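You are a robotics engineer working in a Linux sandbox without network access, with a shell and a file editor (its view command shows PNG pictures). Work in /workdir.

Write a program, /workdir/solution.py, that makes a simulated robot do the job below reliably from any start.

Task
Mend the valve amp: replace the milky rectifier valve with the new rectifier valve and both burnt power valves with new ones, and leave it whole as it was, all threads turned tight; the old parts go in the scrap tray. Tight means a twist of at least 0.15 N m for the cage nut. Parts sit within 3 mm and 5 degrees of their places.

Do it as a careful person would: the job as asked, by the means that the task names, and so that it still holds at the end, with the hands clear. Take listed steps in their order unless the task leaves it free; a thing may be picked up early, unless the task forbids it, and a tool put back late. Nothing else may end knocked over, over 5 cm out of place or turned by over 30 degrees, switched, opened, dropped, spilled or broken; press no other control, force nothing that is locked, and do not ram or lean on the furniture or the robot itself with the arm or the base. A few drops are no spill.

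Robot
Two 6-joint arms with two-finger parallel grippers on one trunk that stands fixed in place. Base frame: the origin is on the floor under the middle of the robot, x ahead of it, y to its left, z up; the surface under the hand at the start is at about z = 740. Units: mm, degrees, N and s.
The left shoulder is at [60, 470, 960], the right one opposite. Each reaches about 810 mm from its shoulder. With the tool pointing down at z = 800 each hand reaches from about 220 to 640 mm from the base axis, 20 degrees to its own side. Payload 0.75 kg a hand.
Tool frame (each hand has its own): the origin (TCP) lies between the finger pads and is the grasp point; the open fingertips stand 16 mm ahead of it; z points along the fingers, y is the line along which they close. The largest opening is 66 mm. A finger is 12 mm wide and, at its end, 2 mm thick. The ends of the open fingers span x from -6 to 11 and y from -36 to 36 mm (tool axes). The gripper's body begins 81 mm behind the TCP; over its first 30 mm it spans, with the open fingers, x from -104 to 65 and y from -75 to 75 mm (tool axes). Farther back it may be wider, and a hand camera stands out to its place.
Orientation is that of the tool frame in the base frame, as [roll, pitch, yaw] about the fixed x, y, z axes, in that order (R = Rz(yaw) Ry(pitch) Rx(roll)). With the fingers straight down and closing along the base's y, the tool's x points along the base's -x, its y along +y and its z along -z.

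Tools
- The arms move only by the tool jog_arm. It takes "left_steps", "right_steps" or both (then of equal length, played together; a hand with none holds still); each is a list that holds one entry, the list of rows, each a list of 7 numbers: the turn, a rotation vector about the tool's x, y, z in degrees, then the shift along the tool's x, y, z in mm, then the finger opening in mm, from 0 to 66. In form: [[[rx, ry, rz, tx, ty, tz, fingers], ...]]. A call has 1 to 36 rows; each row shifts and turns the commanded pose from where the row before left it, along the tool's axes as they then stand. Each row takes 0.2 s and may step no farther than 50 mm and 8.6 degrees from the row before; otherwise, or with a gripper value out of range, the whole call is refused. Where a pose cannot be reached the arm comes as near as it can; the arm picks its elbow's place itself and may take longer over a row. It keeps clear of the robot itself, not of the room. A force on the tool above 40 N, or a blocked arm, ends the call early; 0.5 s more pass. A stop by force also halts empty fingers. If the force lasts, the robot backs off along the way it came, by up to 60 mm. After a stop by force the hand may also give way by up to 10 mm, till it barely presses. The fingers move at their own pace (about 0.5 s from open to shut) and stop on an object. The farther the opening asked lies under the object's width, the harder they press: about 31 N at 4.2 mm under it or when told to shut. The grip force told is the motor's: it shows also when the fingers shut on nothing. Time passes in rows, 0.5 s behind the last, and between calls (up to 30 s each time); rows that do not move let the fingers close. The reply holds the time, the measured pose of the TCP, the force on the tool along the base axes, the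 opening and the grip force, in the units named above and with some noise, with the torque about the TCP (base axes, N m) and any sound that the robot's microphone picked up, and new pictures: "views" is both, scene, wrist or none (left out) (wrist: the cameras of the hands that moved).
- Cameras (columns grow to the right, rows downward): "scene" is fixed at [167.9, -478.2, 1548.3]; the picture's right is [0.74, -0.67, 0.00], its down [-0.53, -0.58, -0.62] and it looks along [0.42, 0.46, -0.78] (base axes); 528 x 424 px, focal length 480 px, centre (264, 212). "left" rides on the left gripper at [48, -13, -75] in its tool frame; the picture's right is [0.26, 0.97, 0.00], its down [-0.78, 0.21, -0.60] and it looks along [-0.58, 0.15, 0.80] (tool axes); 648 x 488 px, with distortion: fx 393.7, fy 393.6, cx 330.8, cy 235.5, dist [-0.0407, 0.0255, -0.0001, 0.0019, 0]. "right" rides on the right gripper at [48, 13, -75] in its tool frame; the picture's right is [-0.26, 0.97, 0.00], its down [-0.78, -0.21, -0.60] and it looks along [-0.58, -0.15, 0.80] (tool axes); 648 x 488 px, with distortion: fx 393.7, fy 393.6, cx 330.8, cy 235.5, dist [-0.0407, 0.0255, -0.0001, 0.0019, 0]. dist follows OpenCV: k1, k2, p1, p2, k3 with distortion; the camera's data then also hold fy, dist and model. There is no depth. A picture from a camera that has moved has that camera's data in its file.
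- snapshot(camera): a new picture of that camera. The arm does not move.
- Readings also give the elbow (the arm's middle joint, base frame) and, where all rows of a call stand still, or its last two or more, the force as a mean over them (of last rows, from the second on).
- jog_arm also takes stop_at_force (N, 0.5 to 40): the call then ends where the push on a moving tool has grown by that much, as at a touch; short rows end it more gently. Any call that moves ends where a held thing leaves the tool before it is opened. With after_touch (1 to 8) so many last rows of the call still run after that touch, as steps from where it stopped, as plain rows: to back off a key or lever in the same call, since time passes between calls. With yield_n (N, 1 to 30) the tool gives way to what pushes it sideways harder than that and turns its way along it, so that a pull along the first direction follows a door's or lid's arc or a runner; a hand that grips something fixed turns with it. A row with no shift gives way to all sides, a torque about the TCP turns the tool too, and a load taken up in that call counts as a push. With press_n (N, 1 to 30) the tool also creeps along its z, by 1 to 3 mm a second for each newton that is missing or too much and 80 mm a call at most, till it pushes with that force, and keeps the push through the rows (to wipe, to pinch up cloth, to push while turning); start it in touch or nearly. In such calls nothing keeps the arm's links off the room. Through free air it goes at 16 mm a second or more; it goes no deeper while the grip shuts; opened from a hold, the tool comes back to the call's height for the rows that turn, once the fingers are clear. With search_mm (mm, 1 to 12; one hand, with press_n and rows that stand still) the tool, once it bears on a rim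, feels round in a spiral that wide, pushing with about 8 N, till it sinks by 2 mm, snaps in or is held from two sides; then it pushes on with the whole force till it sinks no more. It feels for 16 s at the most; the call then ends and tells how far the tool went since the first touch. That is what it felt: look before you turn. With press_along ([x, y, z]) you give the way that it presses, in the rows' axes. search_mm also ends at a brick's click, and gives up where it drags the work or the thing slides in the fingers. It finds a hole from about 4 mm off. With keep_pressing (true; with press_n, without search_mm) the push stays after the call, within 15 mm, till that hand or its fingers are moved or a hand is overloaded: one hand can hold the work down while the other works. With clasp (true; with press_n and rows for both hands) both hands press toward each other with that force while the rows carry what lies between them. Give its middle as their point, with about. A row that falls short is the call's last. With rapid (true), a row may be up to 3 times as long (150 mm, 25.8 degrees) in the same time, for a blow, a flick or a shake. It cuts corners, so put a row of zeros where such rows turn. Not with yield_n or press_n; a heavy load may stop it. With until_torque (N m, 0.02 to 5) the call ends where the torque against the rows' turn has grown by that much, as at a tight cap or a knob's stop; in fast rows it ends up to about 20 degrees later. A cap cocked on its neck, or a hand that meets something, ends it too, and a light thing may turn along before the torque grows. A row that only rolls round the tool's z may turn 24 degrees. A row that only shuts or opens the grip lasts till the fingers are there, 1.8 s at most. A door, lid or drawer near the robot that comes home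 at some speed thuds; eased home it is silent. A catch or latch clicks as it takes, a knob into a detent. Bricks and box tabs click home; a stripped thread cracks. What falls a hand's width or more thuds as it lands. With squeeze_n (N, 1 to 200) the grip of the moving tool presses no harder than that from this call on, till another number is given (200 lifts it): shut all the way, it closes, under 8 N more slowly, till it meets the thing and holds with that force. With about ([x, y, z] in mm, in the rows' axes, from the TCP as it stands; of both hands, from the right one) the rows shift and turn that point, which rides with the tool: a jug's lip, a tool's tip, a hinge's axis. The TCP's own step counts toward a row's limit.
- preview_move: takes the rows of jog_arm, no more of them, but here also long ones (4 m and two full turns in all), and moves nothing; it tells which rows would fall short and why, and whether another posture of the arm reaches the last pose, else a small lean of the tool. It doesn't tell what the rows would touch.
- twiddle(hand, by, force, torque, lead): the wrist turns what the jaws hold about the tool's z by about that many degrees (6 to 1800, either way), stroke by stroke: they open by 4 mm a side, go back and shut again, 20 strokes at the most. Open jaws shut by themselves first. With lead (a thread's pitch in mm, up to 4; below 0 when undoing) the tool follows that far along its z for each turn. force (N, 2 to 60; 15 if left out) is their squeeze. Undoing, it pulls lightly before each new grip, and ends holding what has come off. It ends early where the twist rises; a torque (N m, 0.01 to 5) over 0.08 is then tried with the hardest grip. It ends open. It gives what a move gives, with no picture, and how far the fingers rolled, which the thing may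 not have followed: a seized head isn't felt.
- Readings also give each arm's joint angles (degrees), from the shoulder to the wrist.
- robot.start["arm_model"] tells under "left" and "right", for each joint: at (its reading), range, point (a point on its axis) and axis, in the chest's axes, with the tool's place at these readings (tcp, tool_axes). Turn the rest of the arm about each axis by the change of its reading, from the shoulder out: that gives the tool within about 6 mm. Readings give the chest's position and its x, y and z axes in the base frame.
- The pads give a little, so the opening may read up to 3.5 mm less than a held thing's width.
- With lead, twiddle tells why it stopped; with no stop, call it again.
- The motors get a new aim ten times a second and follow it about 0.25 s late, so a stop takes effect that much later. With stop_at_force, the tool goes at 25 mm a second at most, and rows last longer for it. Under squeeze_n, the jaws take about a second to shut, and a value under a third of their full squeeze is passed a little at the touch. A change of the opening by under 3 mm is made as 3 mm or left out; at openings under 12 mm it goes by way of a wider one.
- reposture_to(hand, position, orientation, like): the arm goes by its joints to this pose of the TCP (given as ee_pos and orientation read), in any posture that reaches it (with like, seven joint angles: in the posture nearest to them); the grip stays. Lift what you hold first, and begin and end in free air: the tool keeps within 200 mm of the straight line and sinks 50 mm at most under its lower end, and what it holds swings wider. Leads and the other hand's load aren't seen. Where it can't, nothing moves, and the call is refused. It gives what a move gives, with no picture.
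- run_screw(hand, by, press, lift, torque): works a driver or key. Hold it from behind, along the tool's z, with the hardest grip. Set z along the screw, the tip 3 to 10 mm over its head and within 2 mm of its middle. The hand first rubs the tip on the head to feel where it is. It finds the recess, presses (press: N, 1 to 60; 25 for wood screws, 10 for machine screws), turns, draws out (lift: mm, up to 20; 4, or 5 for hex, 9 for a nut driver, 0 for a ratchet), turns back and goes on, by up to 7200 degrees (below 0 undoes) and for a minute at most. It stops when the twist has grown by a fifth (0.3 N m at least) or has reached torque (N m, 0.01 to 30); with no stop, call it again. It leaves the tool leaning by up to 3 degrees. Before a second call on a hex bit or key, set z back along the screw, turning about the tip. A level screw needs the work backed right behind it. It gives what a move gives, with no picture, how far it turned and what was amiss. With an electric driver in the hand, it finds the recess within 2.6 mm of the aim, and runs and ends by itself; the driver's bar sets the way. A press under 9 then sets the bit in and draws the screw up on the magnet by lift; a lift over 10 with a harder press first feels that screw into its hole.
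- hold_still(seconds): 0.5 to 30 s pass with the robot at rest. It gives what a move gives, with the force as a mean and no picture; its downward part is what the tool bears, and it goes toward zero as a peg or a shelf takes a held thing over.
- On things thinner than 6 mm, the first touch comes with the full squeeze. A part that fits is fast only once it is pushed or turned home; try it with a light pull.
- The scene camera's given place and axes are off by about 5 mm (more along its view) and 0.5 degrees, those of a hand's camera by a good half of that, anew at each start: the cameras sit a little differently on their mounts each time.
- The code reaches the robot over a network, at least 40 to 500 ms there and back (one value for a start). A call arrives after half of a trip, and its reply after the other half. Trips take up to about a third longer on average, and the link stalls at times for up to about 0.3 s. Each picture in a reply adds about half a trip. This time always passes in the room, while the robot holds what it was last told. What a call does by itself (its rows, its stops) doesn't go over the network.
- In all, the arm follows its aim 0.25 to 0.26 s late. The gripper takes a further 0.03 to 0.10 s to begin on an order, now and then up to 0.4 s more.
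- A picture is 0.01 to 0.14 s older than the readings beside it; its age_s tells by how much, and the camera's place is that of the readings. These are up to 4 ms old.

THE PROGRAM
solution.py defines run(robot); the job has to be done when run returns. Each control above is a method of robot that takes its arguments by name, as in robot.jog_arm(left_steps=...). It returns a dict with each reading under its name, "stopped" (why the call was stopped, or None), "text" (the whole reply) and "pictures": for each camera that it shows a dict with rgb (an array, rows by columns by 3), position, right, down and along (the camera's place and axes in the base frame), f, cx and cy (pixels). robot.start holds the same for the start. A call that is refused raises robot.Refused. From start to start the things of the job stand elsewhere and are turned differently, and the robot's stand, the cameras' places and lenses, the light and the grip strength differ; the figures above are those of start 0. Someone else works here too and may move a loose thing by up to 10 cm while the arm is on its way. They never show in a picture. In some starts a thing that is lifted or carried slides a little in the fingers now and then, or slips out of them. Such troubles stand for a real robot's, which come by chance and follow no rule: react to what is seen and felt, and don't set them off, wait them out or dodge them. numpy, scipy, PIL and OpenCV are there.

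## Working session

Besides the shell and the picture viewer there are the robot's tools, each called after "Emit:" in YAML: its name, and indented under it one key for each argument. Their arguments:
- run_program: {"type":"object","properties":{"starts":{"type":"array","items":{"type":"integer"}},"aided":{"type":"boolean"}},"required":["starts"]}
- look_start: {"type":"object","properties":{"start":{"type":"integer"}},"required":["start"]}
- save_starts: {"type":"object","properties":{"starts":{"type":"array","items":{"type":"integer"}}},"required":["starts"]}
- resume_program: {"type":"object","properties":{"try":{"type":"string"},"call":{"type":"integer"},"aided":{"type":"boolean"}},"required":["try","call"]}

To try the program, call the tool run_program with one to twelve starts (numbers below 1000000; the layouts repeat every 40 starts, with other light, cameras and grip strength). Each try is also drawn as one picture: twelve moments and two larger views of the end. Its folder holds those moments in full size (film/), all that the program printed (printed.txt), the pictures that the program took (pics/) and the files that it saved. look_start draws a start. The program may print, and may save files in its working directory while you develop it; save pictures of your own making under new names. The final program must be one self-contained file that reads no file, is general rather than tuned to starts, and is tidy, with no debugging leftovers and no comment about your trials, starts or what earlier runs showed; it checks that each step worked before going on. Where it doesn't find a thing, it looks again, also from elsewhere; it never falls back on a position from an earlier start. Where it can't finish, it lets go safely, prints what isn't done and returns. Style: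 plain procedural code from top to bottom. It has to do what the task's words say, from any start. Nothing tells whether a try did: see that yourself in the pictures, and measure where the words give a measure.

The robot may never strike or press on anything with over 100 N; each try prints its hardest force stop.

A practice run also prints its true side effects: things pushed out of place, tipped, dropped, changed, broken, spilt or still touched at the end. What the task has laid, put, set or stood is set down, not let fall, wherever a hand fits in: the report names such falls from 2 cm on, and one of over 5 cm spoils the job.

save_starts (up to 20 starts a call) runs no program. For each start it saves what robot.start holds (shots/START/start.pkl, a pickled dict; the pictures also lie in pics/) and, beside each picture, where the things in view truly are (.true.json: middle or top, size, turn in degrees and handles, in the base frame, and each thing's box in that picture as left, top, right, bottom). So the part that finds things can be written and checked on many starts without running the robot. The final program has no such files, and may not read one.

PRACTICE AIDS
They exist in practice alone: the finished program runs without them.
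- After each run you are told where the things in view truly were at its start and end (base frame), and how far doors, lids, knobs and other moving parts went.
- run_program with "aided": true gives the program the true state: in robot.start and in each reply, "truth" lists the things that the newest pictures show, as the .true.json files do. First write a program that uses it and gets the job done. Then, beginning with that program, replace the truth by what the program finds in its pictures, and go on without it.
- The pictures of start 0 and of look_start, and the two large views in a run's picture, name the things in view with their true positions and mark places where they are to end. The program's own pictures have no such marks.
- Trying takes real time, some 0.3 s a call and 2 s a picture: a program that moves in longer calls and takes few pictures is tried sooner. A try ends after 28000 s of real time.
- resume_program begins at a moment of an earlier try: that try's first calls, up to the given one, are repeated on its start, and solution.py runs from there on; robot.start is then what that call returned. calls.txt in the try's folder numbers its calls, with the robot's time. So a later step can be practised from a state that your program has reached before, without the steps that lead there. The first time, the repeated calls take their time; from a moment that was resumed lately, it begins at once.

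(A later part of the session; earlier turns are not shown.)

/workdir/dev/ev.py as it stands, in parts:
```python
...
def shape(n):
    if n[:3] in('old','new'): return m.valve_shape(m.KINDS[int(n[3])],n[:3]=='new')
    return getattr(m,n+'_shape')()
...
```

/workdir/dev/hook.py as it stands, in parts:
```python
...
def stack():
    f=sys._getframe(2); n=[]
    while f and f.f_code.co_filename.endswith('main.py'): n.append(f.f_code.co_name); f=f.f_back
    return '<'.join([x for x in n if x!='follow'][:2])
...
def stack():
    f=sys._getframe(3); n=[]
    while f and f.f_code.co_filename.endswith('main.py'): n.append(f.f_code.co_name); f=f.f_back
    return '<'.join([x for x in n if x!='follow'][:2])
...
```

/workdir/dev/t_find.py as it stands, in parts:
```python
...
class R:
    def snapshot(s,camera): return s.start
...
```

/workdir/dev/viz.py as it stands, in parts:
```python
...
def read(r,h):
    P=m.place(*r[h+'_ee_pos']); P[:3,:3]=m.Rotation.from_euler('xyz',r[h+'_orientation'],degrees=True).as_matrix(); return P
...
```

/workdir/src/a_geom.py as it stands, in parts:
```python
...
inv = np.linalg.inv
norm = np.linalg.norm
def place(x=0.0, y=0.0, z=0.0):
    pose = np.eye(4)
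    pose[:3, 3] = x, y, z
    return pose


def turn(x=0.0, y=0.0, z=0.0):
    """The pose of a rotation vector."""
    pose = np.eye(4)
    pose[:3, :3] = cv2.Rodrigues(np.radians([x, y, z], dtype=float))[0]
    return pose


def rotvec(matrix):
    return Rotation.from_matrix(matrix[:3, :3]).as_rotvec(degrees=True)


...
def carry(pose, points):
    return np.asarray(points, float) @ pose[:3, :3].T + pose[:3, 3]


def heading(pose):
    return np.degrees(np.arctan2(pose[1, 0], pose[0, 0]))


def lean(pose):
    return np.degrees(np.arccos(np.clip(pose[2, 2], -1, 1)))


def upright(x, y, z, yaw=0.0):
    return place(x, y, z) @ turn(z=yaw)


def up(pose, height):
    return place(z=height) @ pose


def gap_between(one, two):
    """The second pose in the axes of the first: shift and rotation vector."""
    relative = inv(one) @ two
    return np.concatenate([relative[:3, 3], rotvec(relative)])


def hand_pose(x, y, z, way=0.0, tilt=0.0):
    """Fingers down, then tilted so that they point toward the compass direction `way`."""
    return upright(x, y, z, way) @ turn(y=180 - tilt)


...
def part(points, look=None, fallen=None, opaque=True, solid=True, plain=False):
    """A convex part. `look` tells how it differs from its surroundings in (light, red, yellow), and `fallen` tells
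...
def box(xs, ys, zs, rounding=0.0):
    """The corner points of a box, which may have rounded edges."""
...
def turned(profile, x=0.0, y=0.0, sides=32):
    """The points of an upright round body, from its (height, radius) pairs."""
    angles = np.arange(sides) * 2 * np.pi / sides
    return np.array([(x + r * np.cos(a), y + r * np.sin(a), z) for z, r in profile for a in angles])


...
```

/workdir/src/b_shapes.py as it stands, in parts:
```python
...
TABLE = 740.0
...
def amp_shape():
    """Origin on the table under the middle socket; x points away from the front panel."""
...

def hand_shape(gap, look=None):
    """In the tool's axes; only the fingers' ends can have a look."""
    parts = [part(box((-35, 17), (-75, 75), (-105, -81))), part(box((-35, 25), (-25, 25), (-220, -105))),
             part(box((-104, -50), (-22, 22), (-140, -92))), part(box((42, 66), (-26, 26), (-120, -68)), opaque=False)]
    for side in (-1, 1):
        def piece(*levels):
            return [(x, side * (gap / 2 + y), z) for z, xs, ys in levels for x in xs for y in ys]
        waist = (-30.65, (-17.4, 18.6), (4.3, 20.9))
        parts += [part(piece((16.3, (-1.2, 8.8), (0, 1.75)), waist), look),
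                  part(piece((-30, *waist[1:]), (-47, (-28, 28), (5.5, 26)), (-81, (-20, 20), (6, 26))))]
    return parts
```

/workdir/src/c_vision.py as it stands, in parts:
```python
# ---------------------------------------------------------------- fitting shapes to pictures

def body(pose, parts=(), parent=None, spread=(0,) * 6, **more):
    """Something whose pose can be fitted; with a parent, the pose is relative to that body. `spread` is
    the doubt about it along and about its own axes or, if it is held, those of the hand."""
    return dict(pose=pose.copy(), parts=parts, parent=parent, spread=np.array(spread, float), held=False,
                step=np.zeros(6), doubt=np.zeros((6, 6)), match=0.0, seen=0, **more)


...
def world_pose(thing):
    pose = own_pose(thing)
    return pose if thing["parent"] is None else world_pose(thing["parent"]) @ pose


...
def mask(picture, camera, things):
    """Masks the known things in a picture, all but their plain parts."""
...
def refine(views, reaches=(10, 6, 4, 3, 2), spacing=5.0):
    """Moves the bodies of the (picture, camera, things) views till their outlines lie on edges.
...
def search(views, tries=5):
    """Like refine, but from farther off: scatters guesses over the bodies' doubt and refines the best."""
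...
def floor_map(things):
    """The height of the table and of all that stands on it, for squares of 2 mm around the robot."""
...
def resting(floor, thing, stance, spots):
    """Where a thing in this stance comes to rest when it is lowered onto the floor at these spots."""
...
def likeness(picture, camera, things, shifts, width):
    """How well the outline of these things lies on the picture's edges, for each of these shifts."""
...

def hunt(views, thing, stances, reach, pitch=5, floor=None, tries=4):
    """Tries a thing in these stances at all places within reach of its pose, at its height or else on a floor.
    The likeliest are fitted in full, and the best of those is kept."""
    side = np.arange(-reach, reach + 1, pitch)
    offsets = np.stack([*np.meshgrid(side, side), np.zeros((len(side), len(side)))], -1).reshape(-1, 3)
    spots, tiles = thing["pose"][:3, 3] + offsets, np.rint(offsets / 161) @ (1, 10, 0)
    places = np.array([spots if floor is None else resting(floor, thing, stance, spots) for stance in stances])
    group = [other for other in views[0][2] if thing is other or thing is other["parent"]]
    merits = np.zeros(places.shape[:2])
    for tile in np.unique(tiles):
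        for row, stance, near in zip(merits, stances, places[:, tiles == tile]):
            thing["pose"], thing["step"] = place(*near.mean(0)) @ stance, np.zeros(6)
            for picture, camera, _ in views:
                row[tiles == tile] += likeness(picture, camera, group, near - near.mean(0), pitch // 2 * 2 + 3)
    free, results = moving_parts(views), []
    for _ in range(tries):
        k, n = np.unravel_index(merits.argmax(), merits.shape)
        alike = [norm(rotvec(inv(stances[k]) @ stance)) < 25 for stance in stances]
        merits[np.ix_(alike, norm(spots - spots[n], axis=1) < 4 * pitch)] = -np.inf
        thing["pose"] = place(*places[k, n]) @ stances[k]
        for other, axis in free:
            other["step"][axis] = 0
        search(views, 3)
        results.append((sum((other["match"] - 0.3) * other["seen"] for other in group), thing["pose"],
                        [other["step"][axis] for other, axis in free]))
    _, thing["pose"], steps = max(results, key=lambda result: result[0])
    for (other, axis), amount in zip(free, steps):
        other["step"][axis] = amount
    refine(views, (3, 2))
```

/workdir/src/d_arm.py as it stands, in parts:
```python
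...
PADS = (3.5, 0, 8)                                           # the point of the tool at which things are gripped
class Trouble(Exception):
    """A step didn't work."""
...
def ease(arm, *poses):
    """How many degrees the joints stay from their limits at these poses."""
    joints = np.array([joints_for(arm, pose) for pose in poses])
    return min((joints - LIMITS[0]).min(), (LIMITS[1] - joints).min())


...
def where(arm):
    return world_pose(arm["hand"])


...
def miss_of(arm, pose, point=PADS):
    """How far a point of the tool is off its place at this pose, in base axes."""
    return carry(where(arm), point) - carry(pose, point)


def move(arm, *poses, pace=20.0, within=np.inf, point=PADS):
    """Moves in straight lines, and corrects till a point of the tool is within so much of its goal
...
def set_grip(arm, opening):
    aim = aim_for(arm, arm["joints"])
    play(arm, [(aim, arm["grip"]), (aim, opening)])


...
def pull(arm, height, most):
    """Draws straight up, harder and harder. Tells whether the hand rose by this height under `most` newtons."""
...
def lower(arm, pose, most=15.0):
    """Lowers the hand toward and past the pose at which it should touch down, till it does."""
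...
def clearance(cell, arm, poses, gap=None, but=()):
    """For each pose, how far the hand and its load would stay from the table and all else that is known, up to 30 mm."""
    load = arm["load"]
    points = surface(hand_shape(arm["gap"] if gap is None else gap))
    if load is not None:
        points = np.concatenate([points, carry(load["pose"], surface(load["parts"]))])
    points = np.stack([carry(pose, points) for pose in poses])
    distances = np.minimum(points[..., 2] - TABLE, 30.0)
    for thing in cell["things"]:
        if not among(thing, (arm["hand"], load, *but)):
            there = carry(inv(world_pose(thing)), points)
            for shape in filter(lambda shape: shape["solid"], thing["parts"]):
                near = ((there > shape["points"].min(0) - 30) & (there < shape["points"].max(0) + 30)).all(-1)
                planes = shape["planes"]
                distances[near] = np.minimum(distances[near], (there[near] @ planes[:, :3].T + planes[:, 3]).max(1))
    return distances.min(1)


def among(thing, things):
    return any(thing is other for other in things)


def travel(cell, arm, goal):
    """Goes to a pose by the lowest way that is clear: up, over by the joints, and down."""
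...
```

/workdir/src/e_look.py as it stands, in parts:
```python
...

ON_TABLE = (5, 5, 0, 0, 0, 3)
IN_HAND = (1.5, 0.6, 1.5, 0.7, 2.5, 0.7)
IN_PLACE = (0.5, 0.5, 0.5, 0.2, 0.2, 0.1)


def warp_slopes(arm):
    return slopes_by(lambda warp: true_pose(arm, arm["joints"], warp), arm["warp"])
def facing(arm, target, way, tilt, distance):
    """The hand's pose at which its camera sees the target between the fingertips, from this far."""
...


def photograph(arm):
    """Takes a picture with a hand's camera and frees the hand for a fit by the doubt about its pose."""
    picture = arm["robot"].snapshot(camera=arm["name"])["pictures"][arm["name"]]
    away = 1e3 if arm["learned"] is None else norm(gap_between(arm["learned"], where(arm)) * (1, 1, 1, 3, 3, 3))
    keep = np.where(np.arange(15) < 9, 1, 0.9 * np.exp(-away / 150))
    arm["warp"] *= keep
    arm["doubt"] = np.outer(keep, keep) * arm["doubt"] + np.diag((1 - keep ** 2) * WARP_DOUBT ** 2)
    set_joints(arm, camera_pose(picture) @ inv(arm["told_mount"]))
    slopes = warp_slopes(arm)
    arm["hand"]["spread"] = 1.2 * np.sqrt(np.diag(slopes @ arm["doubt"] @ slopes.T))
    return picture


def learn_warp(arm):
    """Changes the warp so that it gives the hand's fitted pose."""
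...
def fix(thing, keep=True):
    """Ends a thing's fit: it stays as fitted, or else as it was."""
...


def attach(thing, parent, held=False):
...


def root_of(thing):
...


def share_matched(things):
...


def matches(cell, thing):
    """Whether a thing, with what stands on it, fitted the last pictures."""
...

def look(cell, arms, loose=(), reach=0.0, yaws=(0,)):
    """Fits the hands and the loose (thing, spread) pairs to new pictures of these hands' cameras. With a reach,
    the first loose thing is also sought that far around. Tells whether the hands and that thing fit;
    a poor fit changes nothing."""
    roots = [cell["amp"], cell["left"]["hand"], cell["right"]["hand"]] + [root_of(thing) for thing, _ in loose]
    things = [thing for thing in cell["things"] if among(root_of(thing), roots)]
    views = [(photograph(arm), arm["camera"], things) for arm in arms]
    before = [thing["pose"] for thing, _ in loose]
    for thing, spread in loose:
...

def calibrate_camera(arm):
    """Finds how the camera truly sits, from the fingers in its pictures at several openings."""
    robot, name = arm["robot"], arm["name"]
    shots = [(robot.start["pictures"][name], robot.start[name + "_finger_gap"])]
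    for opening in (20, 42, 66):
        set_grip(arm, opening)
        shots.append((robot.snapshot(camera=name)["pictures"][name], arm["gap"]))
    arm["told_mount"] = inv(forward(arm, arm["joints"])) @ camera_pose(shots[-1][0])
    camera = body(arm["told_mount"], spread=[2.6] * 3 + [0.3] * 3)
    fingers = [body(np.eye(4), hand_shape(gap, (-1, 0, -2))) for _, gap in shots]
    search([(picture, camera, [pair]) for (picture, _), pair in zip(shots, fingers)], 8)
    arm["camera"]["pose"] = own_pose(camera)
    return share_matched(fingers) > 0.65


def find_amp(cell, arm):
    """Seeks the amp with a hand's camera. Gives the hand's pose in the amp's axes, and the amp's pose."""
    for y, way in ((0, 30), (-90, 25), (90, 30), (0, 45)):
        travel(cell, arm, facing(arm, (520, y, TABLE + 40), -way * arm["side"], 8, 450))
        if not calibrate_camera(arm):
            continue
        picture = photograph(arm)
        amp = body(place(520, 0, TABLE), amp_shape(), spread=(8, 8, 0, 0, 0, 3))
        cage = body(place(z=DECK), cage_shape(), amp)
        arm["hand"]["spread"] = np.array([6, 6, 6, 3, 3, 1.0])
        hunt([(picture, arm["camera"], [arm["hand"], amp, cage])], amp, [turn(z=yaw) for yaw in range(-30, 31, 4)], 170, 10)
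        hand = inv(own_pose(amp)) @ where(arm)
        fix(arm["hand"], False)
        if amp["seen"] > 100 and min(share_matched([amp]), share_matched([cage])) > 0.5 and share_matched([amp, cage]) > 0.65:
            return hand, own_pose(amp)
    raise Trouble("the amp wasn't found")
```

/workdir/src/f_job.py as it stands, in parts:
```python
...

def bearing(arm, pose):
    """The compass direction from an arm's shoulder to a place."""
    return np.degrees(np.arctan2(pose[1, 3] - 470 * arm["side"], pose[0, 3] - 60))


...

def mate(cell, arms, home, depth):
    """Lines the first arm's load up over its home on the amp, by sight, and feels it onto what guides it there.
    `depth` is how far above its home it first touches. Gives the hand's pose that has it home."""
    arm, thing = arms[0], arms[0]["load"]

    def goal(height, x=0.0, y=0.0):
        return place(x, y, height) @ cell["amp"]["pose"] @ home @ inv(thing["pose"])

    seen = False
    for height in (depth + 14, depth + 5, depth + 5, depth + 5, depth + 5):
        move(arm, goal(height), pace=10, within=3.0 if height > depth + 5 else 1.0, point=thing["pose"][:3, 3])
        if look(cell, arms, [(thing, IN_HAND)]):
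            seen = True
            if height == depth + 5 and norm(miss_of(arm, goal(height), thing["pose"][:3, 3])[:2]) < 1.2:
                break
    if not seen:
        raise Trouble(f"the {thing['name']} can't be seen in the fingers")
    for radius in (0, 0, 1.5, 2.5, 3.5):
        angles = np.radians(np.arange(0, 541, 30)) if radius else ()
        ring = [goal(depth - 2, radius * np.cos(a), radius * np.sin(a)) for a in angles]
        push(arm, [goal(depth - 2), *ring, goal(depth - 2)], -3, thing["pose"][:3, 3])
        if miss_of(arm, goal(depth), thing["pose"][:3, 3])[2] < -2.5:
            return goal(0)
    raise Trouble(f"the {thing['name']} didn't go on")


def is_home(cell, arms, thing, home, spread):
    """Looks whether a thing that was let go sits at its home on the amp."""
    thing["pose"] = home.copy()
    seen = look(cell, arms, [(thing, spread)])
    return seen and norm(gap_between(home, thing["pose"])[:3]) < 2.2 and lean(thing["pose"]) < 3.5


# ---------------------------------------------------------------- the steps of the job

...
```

View /workdir/start0/pics/000_scene.png

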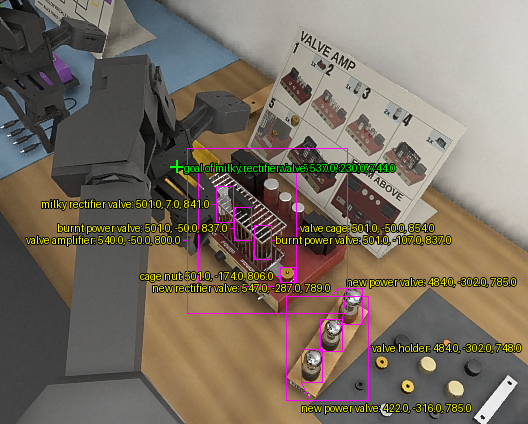

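```bash
cd /workdir; python3 - <<'EOF'
import re
def sub(f,a,b,n=1):
    s=open(f).read(); assert s.count(a)>=1,(f,a); open(f,'w').write(s.replace(a,b) if n==0 else s.replace(a,b,n))
sub('src/a_geom.py','''    return np.degrees(np.arctan2(pose[1, 0], pose[0, 0]))''','''    """The turn about the vertical, told by the y axis, which stays level in things that lie on their side."""
    return np.degrees(np.arctan2(-pose[0, 1], pose[1, 1]))''')
sub('src/b_shapes.py','''def hand_shape(gap''','''def stand_shape():
    return [part(box((-200, 170), (-600, 600), (TABLE, 835)), opaque=False)]


def hand_shape(gap''')

# hunt
s=open('src/c_vision.py').read()
i=s.index('def hunt(')
s=s[:i]+'''def play_of(thing):
    """The doubt about a loose thing: less if it stands upright on the table."""
    return ON_TABLE if abs(thing["pose"][2, 3] - TABLE) + lean(thing["pose"]) < 0.1 else FALLEN


def hunt(views, thing, stances, centre, reach, pitch=5, floor=None, tries=6):
    """Tries a thing in these stances at all places within reach of a centre, at its height or else on a floor.
    The likeliest are fitted in full, and the best of those is kept."""
    side = np.arange(-reach, reach + 1, pitch)
    offsets = np.stack([*np.meshgrid(side, side), np.zeros((len(side), len(side)))], -1).reshape(-1, 3)
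    spots, tiles = centre + offsets, np.rint(offsets / (reach + 1)) @ (1, 10, 0)
    places = np.array([spots if floor is None else resting(floor, thing, stance, spots) for stance in stances])
    things = views[0][2]
    group = [other for other in things if thing is other or thing is other["parent"]]
    merits = np.zeros(places.shape[:2])
    for tile in np.unique(tiles):
        for row, stance, near in zip(merits, stances, places[:, tiles == tile]):
            thing["pose"], thing["step"] = place(*near.mean(0)) @ stance, np.zeros(6)
            for picture, camera, _ in views:
                row[tiles == tile] += likeness(picture, camera, group, near - near.mean(0), pitch // 2 * 2 + 3)
    results = []
    for _ in range(tries):
        k, n = np.unravel_index(merits.argmax(), merits.shape)
        alike = [norm(rotvec(inv(stances[k]) @ stance)) < 25 for stance in stances]
        merits[np.ix_(alike, norm(spots - spots[n], axis=1) < 4 * pitch)] = -np.inf
        thing["pose"] = place(*places[k, n]) @ stances[k]
        thing["spread"] = np.array(play_of(thing), float)
        for other in things:
            other["step"] = np.zeros(6)
        search(views, 3)
        merit = sum((other["match"] - 0.3) * other["seen"] for other in group) - 100 * (thing["seen"] < 10)
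        results.append((merit, [dict(other) for other in things]))
    for other, state in zip(things, max(results, key=lambda result: result[0])[1]):
        other.update(state)
    refine(views, (3, 2))
'''
s=s.replace('''# ---------------------------------------------------------------- fitting shapes to pictures
''','''# ---------------------------------------------------------------- fitting shapes to pictures

ON_TABLE = (5, 5, 0, 0, 0, 3)                 # doubts about a pose, along and about its axes
FALLEN = (4, 4, 4, 5, 5, 5)
IN_HAND = (1.5, 0.6, 1.5, 0.7, 2.5, 0.7)
IN_PLACE = (0.5, 0.5, 0.5, 0.2, 0.2, 0.1)

''').replace('play_of','doubt_about')
open('src/c_vision.py','w').write(s)

sub('src/d_arm.py','''    """For each pose, how far the hand and its load would stay from the table and all else that is known, up to 30 mm."""
    load = arm["load"]
''','''    """For each pose, how far the hand and its load, or else the empty hand with this opening, would stay from
    the table and all else that is known, up to 30 mm."""
    load = arm["load"] if gap is None else None
''')

s=open('src/e_look.py').read()
s=s.replace('''ON_TABLE = (5, 5, 0, 0, 0, 3)
IN_HAND = (1.5, 0.6, 1.5, 0.7, 2.5, 0.7)
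IN_PLACE = (0.5, 0.5, 0.5, 0.2, 0.2, 0.1)


''','')
s=s.replace('''    picture = arm["robot"].snapshot(camera=arm["name"])["pictures"][arm["name"]]
    away''','''    picture = arm["picture"] = arm["robot"].snapshot(camera=arm["name"])["pictures"][arm["name"]]
    away''')
i=s.index('def look('); j=s.index('def calibrate_camera')
s=s[:i]+'''def look(cell, arms, loose=()):
    """Fits the hands and the loose (thing, spread) pairs to new pictures of these hands' cameras.
    Tells whether the hands and the first loose thing fit; a poor fit changes nothing."""
    roots = [cell["amp"], cell["left"]["hand"], cell["right"]["hand"]] + [root_of(thing) for thing, _ in loose]
    things = [thing for thing in cell["things"] if among(root_of(thing), roots)]
    views = [(photograph(arm), arm["camera"], things) for arm in arms]
    for thing, spread in loose:
        thing["spread"] = np.array(spread, float)

    def fits(share):
        return share_matched(things) > share and all(matches(cell, thing) for thing, _ in loose[:1])

    search(views)
    for unsure in (things, [thing for thing, _ in loose]):
        if unsure and not fits(0.62):
            for thing in unsure:
                thing["spread"] *= 2.5
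            search(views)
    good = fits(0.5)
    for thing, _ in loose:
        fix(thing, good and matches(cell, thing))
    for arm in arms:
        if good:
            learn_warp(arm)
        fix(arm["hand"], False)
    return good


'''+s[j:]
s=s.replace('''        amp = body(place(520, 0, TABLE), amp_shape(), spread=(8, 8, 0, 0, 0, 3))''','''        amp = body(np.eye(4), amp_shape())''')
s=s.replace('''        hunt([(picture, arm["camera"], [arm["hand"], amp, cage])], amp, [turn(z=yaw) for yaw in range(-30, 31, 4)], 170, 10)''',
'''        stances = [turn(z=yaw) for yaw in range(-30, 31, 4)]
        hunt([(picture, arm["camera"], [arm["hand"], amp, cage])], amp, stances, (520, 0, TABLE), 170, 10)''')
s+='''

def bearing(arm, point):
    """The compass direction from an arm's shoulder to a point."""
    return np.degrees(np.arctan2(point[1] - 470 * arm["side"], point[0] - 60))


def other_arm(cell, arm):
    return cell["right" if arm is cell["left"] else "left"]


def park(cell, arm):
    pose = hand_pose(320, 300 * arm["side"], 1020, -30 * arm["side"], 10)
    if norm(miss_of(arm, pose)) > 40:
        travel(cell, arm, pose)


def peer(cell, arm, target, distance, aside=0):
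    """Brings a hand's camera to see a point from this far. Tells whether it can."""
    for tilt in (0, 15, -15, 30):
        pose = facing(arm, target, bearing(arm, target) + aside, tilt, distance)
        if ease(arm, pose) > 3 and clearance(cell, arm, [pose])[0] > 20:
            travel(cell, arm, pose)
            return True
    return False


def corners_of(thing):
    return np.concatenate([shape["points"] for shape in thing["parts"] if shape["solid"]])


def middle_of(thing):
    return (corners_of(thing).min(0) + corners_of(thing).max(0)) / 2


def all_but(cell, thing):
    """All that is known, but for the hands, a thing and what stands on it."""
    roots = thing, cell["left"]["hand"], cell["right"]["hand"]
    return [other for other in cell["things"] if not among(root_of(other), roots)]


def survey_view(cell, arm, thing):
    """A new view in which to hunt for a thing; whatever else is known can only hide it there."""
    look(cell, [arm])
    group = [other for other in cell["things"] if root_of(other) is thing]
    others = [body(world_pose(other), [dict(shape, looks=(None, None)) for shape in other["parts"]])
              for other in cell["things"] if not among(other, group)]
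    camera = body(world_pose(arm["camera"]))
    if "kind" in thing:
        mask(arm["picture"], camera, others)
    return arm["picture"], camera, group + others


def settle(cell, thing):
    """Notes that a loose thing is in its seat, or rests flat on what is under it, if it was seen nearly so."""
    pose, middle, seat = thing["pose"], middle_of(thing), thing.get("seat")
    if seat and norm((pose - world_pose(seat))[:2, 3]) < 8 and lean(pose) < 10:
        return attach(thing, seat["parent"])
    floor = floor_map(all_but(cell, thing))
    for tilt in thing["tilts"]:
        stance = turn(z=heading(pose)) @ turn(y=tilt) @ place(*-middle)
        flat = place(*resting(floor, thing, stance, carry(pose, [middle]))[0]) @ stance
        if norm(gap_between(flat, pose)) < 13:
            thing["pose"] = flat


def lose(cell, thing):
    """Notes that a thing has to be found, somewhere around where it was."""
    pose = world_pose(thing)
    thing.update(pose=upright(*pose[:2, 3], TABLE, heading(pose)), parent=None, held=False)
    cell["lost"] = thing


def confirm(cell, arm, thing):
    """Takes a closer look at where a lost thing is thought to be. Tells whether it is there."""
    target, size = carry(thing["pose"], middle_of(thing)), np.ptp(corners_of(thing), axis=0).max()
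    if not any(peer(cell, arm, target, size + distance) for distance in (150, 230)):
        return False
    if look(cell, [arm], [(thing, doubt_about(thing))]):
        settle(cell, thing)
        cell["lost"] = None
    return cell["lost"] is None


def find(cell, thing):
    """Seeks a thing in its seat and then ever farther around where it was, with one hand's camera and then the other's."""
    lose(cell, thing)
    last, floor, views = thing["pose"], floor_map(all_but(cell, thing)), []
    stances = [turn(z=heading(last) + yaw) @ turn(y=tilt) @ place(*-middle_of(thing)) for tilt in thing["tilts"]
               for yaw in ([0] if thing["round"] and tilt % 180 == 0 else range(-90, 90, thing["yaw step"]))]
    for arm in thing["arm"], other_arm(cell, thing["arm"]):
        park(cell, other_arm(cell, arm))
        if "seat" in thing and norm((last - world_pose(thing["seat"]))[:2, 3]) < 60:
            thing["pose"] = world_pose(thing["seat"])
            if confirm(cell, arm, thing):
                return
        for x, y, aside in ((0, 0, 0), (0, 0, -50), (0, 0, 50), (-150, 0, 0), (0, 150, 0), (0, -150, 0),
                            (-150, 150, 0), (-150, -150, 0), (120, 0, 0)):
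            target, thing["pose"] = carry(last, (0, 0, 30)) + (x, y, 0), last
            if peer(cell, arm, target, 380, aside):
                views = [survey_view(cell, arm, thing)] + views[:2]
                hunt(views, thing, stances, target, 140, floor=floor)
                fix(thing)
                if matches(cell, thing) and confirm(cell, arm, thing):
                    return
    raise Trouble(f"the {thing['name']} wasn't found")


def sight(cell, arm, thing):
    """Looks at a thing from nearby; it has to be about where it was."""
    root = root_of(thing)
    loose = [(root, doubt_about(root))] * (root is not cell["amp"]) + [(thing, IN_PLACE)] * (root is not thing)
    seen = look(cell, [arm], loose)
    if not (seen and matches(cell, thing)):
        lose(cell, thing if seen else loose[0][0])
        raise Trouble(f"the {thing['name']} isn't where it was")
'''
open('src/e_look.py','w').write(s)

s=open('src/f_job.py').read()
i=s.index('def bearing('); j=s.index('def mate(')
s=s[:i]+'''SPOTS = ((-130, -60), (-230, 0), (-150, 60), (-150, 160), (-170, -160), (-230, 120), (-230, -120))     # before the amp


def grip_at(height, way, tilt, back=0.0):
    """A hand's pose, in a thing's axes, that has the pads on its upright axis or so far back from it."""
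    return hand_pose(0, 0, height, way, tilt) @ inv(place(*PADS) @ place(z=back))


def width_at(thing, grip):
    return thing["widths"][int(abs(grip[1, 1]) > 0.7)]


def opening_for(thing, grip):
    return min(width_at(thing, grip) + (10 if thing["parent"] is None and doubt_about(thing) is FALLEN else 16), 66)


def choose_grip(cell, arms, thing, pose, grips, goals, ample):
    """Of these grips on a thing at this pose, the first that leaves the joints and the hand ample room, here and at
    its goals, or else the roomiest. A loose round thing may be spun for that. Gives (arm, spin, grip) or None."""
    def room(choice):
        arm, spin, grip = choice
        hand = pose @ turn(z=spin) @ grip
        if hand[2, 2] > -0.5 or abs(hand[2, 1]) > 0.5:
            return 0
        poses = [hand @ place(z=-70), hand @ place(z=-35), hand, up(hand, 35), *[goal @ grip for goal in goals]]
        least, but = ease(arm, *poses), [thing, other_arm(cell, arm)["hand"]]
        for gap, checked in ((opening_for(thing, grip), poses), (66, poses[:1])):
            least = min(least, 3 * clearance(cell, arm, checked, gap, but).min()) if least > 0 else least
        return min(least, ample)

    spins = sorted(range(-165, 181, 15), key=abs) if thing["round"] and root_of(thing) is not thing["seat"]["parent"] else [0]
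    best = max([(arm, spin, grip) for grip in grips for arm in arms for spin in spins], key=room)
    return best if room(best) >= 1 else None


def usual_grip(cell, thing, pose):
    return choose_grip(cell, [thing["arm"]], thing, pose, thing["grips"], thing["goals"], 20)


def approach(cell, arm, thing, grip):
    """Brings the open fingers around a thing, by sight."""
    park(cell, other_arm(cell, arm))
    travel(cell, arm, world_pose(thing) @ grip @ place(z=-70))
    sight(cell, arm, thing)
    if clearance(cell, arm, [world_pose(thing) @ grip @ place(z=-35)], but=[thing])[0] < 5:
        set_grip(arm, opening_for(thing, grip))
    move(arm, world_pose(thing) @ grip @ place(z=-35), within=3)
    sight(cell, arm, thing)
    set_grip(arm, opening_for(thing, grip))
    move(arm, world_pose(thing) @ grip, pace=10, within=1.6)


def lift(arm, thing, grip, height, most):
    """Shuts the fingers on a thing and draws it up. Tells whether it rose by this height under `most` newtons."""
    set_grip(arm, 0)
    if abs(arm["gap"] + 1.6 - width_at(thing, grip)) > 2.6:
        raise Trouble(f"the fingers missed the {thing['name']}")
    in_hand = inv(where(arm)) @ world_pose(thing)
    in_hand[1, 3] -= carry(in_hand @ grip, PADS)[1]
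    if not pull(arm, height, most):
        return False
    thing.update(pose=in_hand, parent=arm["hand"], held=True)
    arm["load"] = thing
    arm["lag_doubt"][:, 0, 0] += 0.1
    move(arm, up(where(arm), 34 - height), pace=10)
    return True


def pick(cell, thing):
    """Has a hand lift a thing, by one of its usual grips or else in any way. Gives that hand."""
    arms = thing["arm"], other_arm(cell, thing["arm"])
    for arm in arms:
        if arm["load"] is thing:
            return arm
    usual = usual_grip(cell, thing, world_pose(thing))
    choice = usual or choose_grip(cell, arms, thing, world_pose(thing), thing["other grips"], (), 7)
    if choice is None:
        raise Trouble(f"the {thing['name']} can't be reached")
    arm, spin, grip = choice
    thing["pose"], thing["well held"] = thing["pose"] @ turn(z=spin), usual is not None
    approach(cell, arm, thing, grip)
    if not lift(arm, thing, grip, 14, thing["pull"]):
        raise Trouble(f"the {thing['name']} is held fast")
    return arm


def take(cell, thing):
    """Takes a thing up by one of its usual grips; if it lies badly for those, it is first moved and turned."""
    for _ in range(4):
        arm = pick(cell, thing)
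        if thing["well held"]:
            return
        put_down(cell, arm)
    raise Trouble(f"the {thing['name']} can't be turned the right way")


def let_go(arm, parent, slack):
    """Opens the fingers by so much; the load stays on its new parent."""
    if arm["load"] is not None:
        attach(arm["load"], parent)
    arm["load"] = None
    arm["lag_doubt"][:, 0, 0] += 0.1
    set_grip(arm, min(arm["gap"] + slack, 66))


def release(arm, parent=None):
    """Lets go and backs away."""
    let_go(arm, parent, 16)
    ends = [up(where(arm) @ place(z=-back), rise) for back, rise in ((45, 25), (0, 50), (45, 0), (0, 0))]
    move(arm, max(ends, key=lambda end: ease(arm, end) > 0), pace=12)
    set_grip(arm, 66)


def put_down(cell, arm):
    """Sets the load on a free spot of the table: the right way up, and fit for its usual grips, if the hand can."""
    thing = arm["load"]

    def awry(tilt):
        leaning = lean(hand_pose(0, 0, 0, 0, tilt) @ thing["pose"])
        return min(abs(leaning - abs(rest)) + 15 * rank for rank, rest in enumerate(thing["tilts"]))

    def goal(spot, way):
        hand = cell["amp"]["pose"] @ hand_pose(*spot, 0, way, min(range(-42, 49), key=awry))
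        return up(hand, TABLE - carry(hand @ thing["pose"], corners_of(thing))[:, 2].min())

    look(cell, [arm], [(thing, IN_HAND)])
    spots = sorted(SPOTS, key=lambda spot: norm(np.subtract(spot, thing["spot"])))
    free = [(spot, way) for spot in spots for way in sorted(range(-150, 181, 30), key=lambda way: abs(way - 90))
            if ease(arm, goal(spot, way), up(goal(spot, way), 60)) > 8 and clearance(cell, arm, [up(goal(spot, way), 26)])[0] > 22]
    if not free:
        raise Trouble(f"there is no room for the {thing['name']}")
    spot, way = next((each for each in free if usual_grip(cell, thing, goal(*each) @ thing["pose"])), free[0])
    travel(cell, arm, up(goal(spot, way), 40))
    look(cell, [arm], [(thing, IN_HAND)])
    move(arm, up(goal(spot, way), 12), within=4)
    lower(arm, goal(spot, way))
    release(arm)
    settle(cell, thing)
    sight(cell, arm, thing)
    settle(cell, thing)


'''+s[j:]
i=s.index('def is_home('); j=s.index('# ---------------------------------------------------------------- the steps')
s=s[:i]+'''def check_home(cell, arms, thing, home, spread):
    """Looks whether a thing that was let go sits at its home on the amp."""
    thing["pose"] = home.copy()
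    seen = look(cell, arms, [(thing, spread)])
    x, y, z = (thing["pose"] - home)[:3, 3]
    if not (seen and np.hypot(x, y) < 3 and -4 < z < 2 and lean(thing["pose"]) < 3.5):
        lose(cell, thing)
        raise Trouble(f"the {thing['name']} isn't down in its place")


'''+s[j:]
open('src/f_job.py','w').write(s)
EOF
grep -n "HOME" runs/03[58]*/trace.txt | grep -v True; grep -h "HOME new" runs/03[58]*/trace.txt | awk '{print $4,$5,$6,$7,$8,$9,$10,$11,$12}' | head -60 | column -c 200
```

```text
runs/035_start21/trace.txt:338:[339 811s] HOME cage False [ 3.1 -1.6  3.2  2.6  0.7 -1.1]
runs/038_start73/trace.txt:330:[331 888s] HOME cage False [ 1.1  0.7 -1.8  0.3 -0.1 -0.2]
runs/038_start73/trace.txt:381:[372 971s] HOME cage False [ 1.6  0.8 -1.7  0.2 -0.1 -0. ]bash: column: command not found
```

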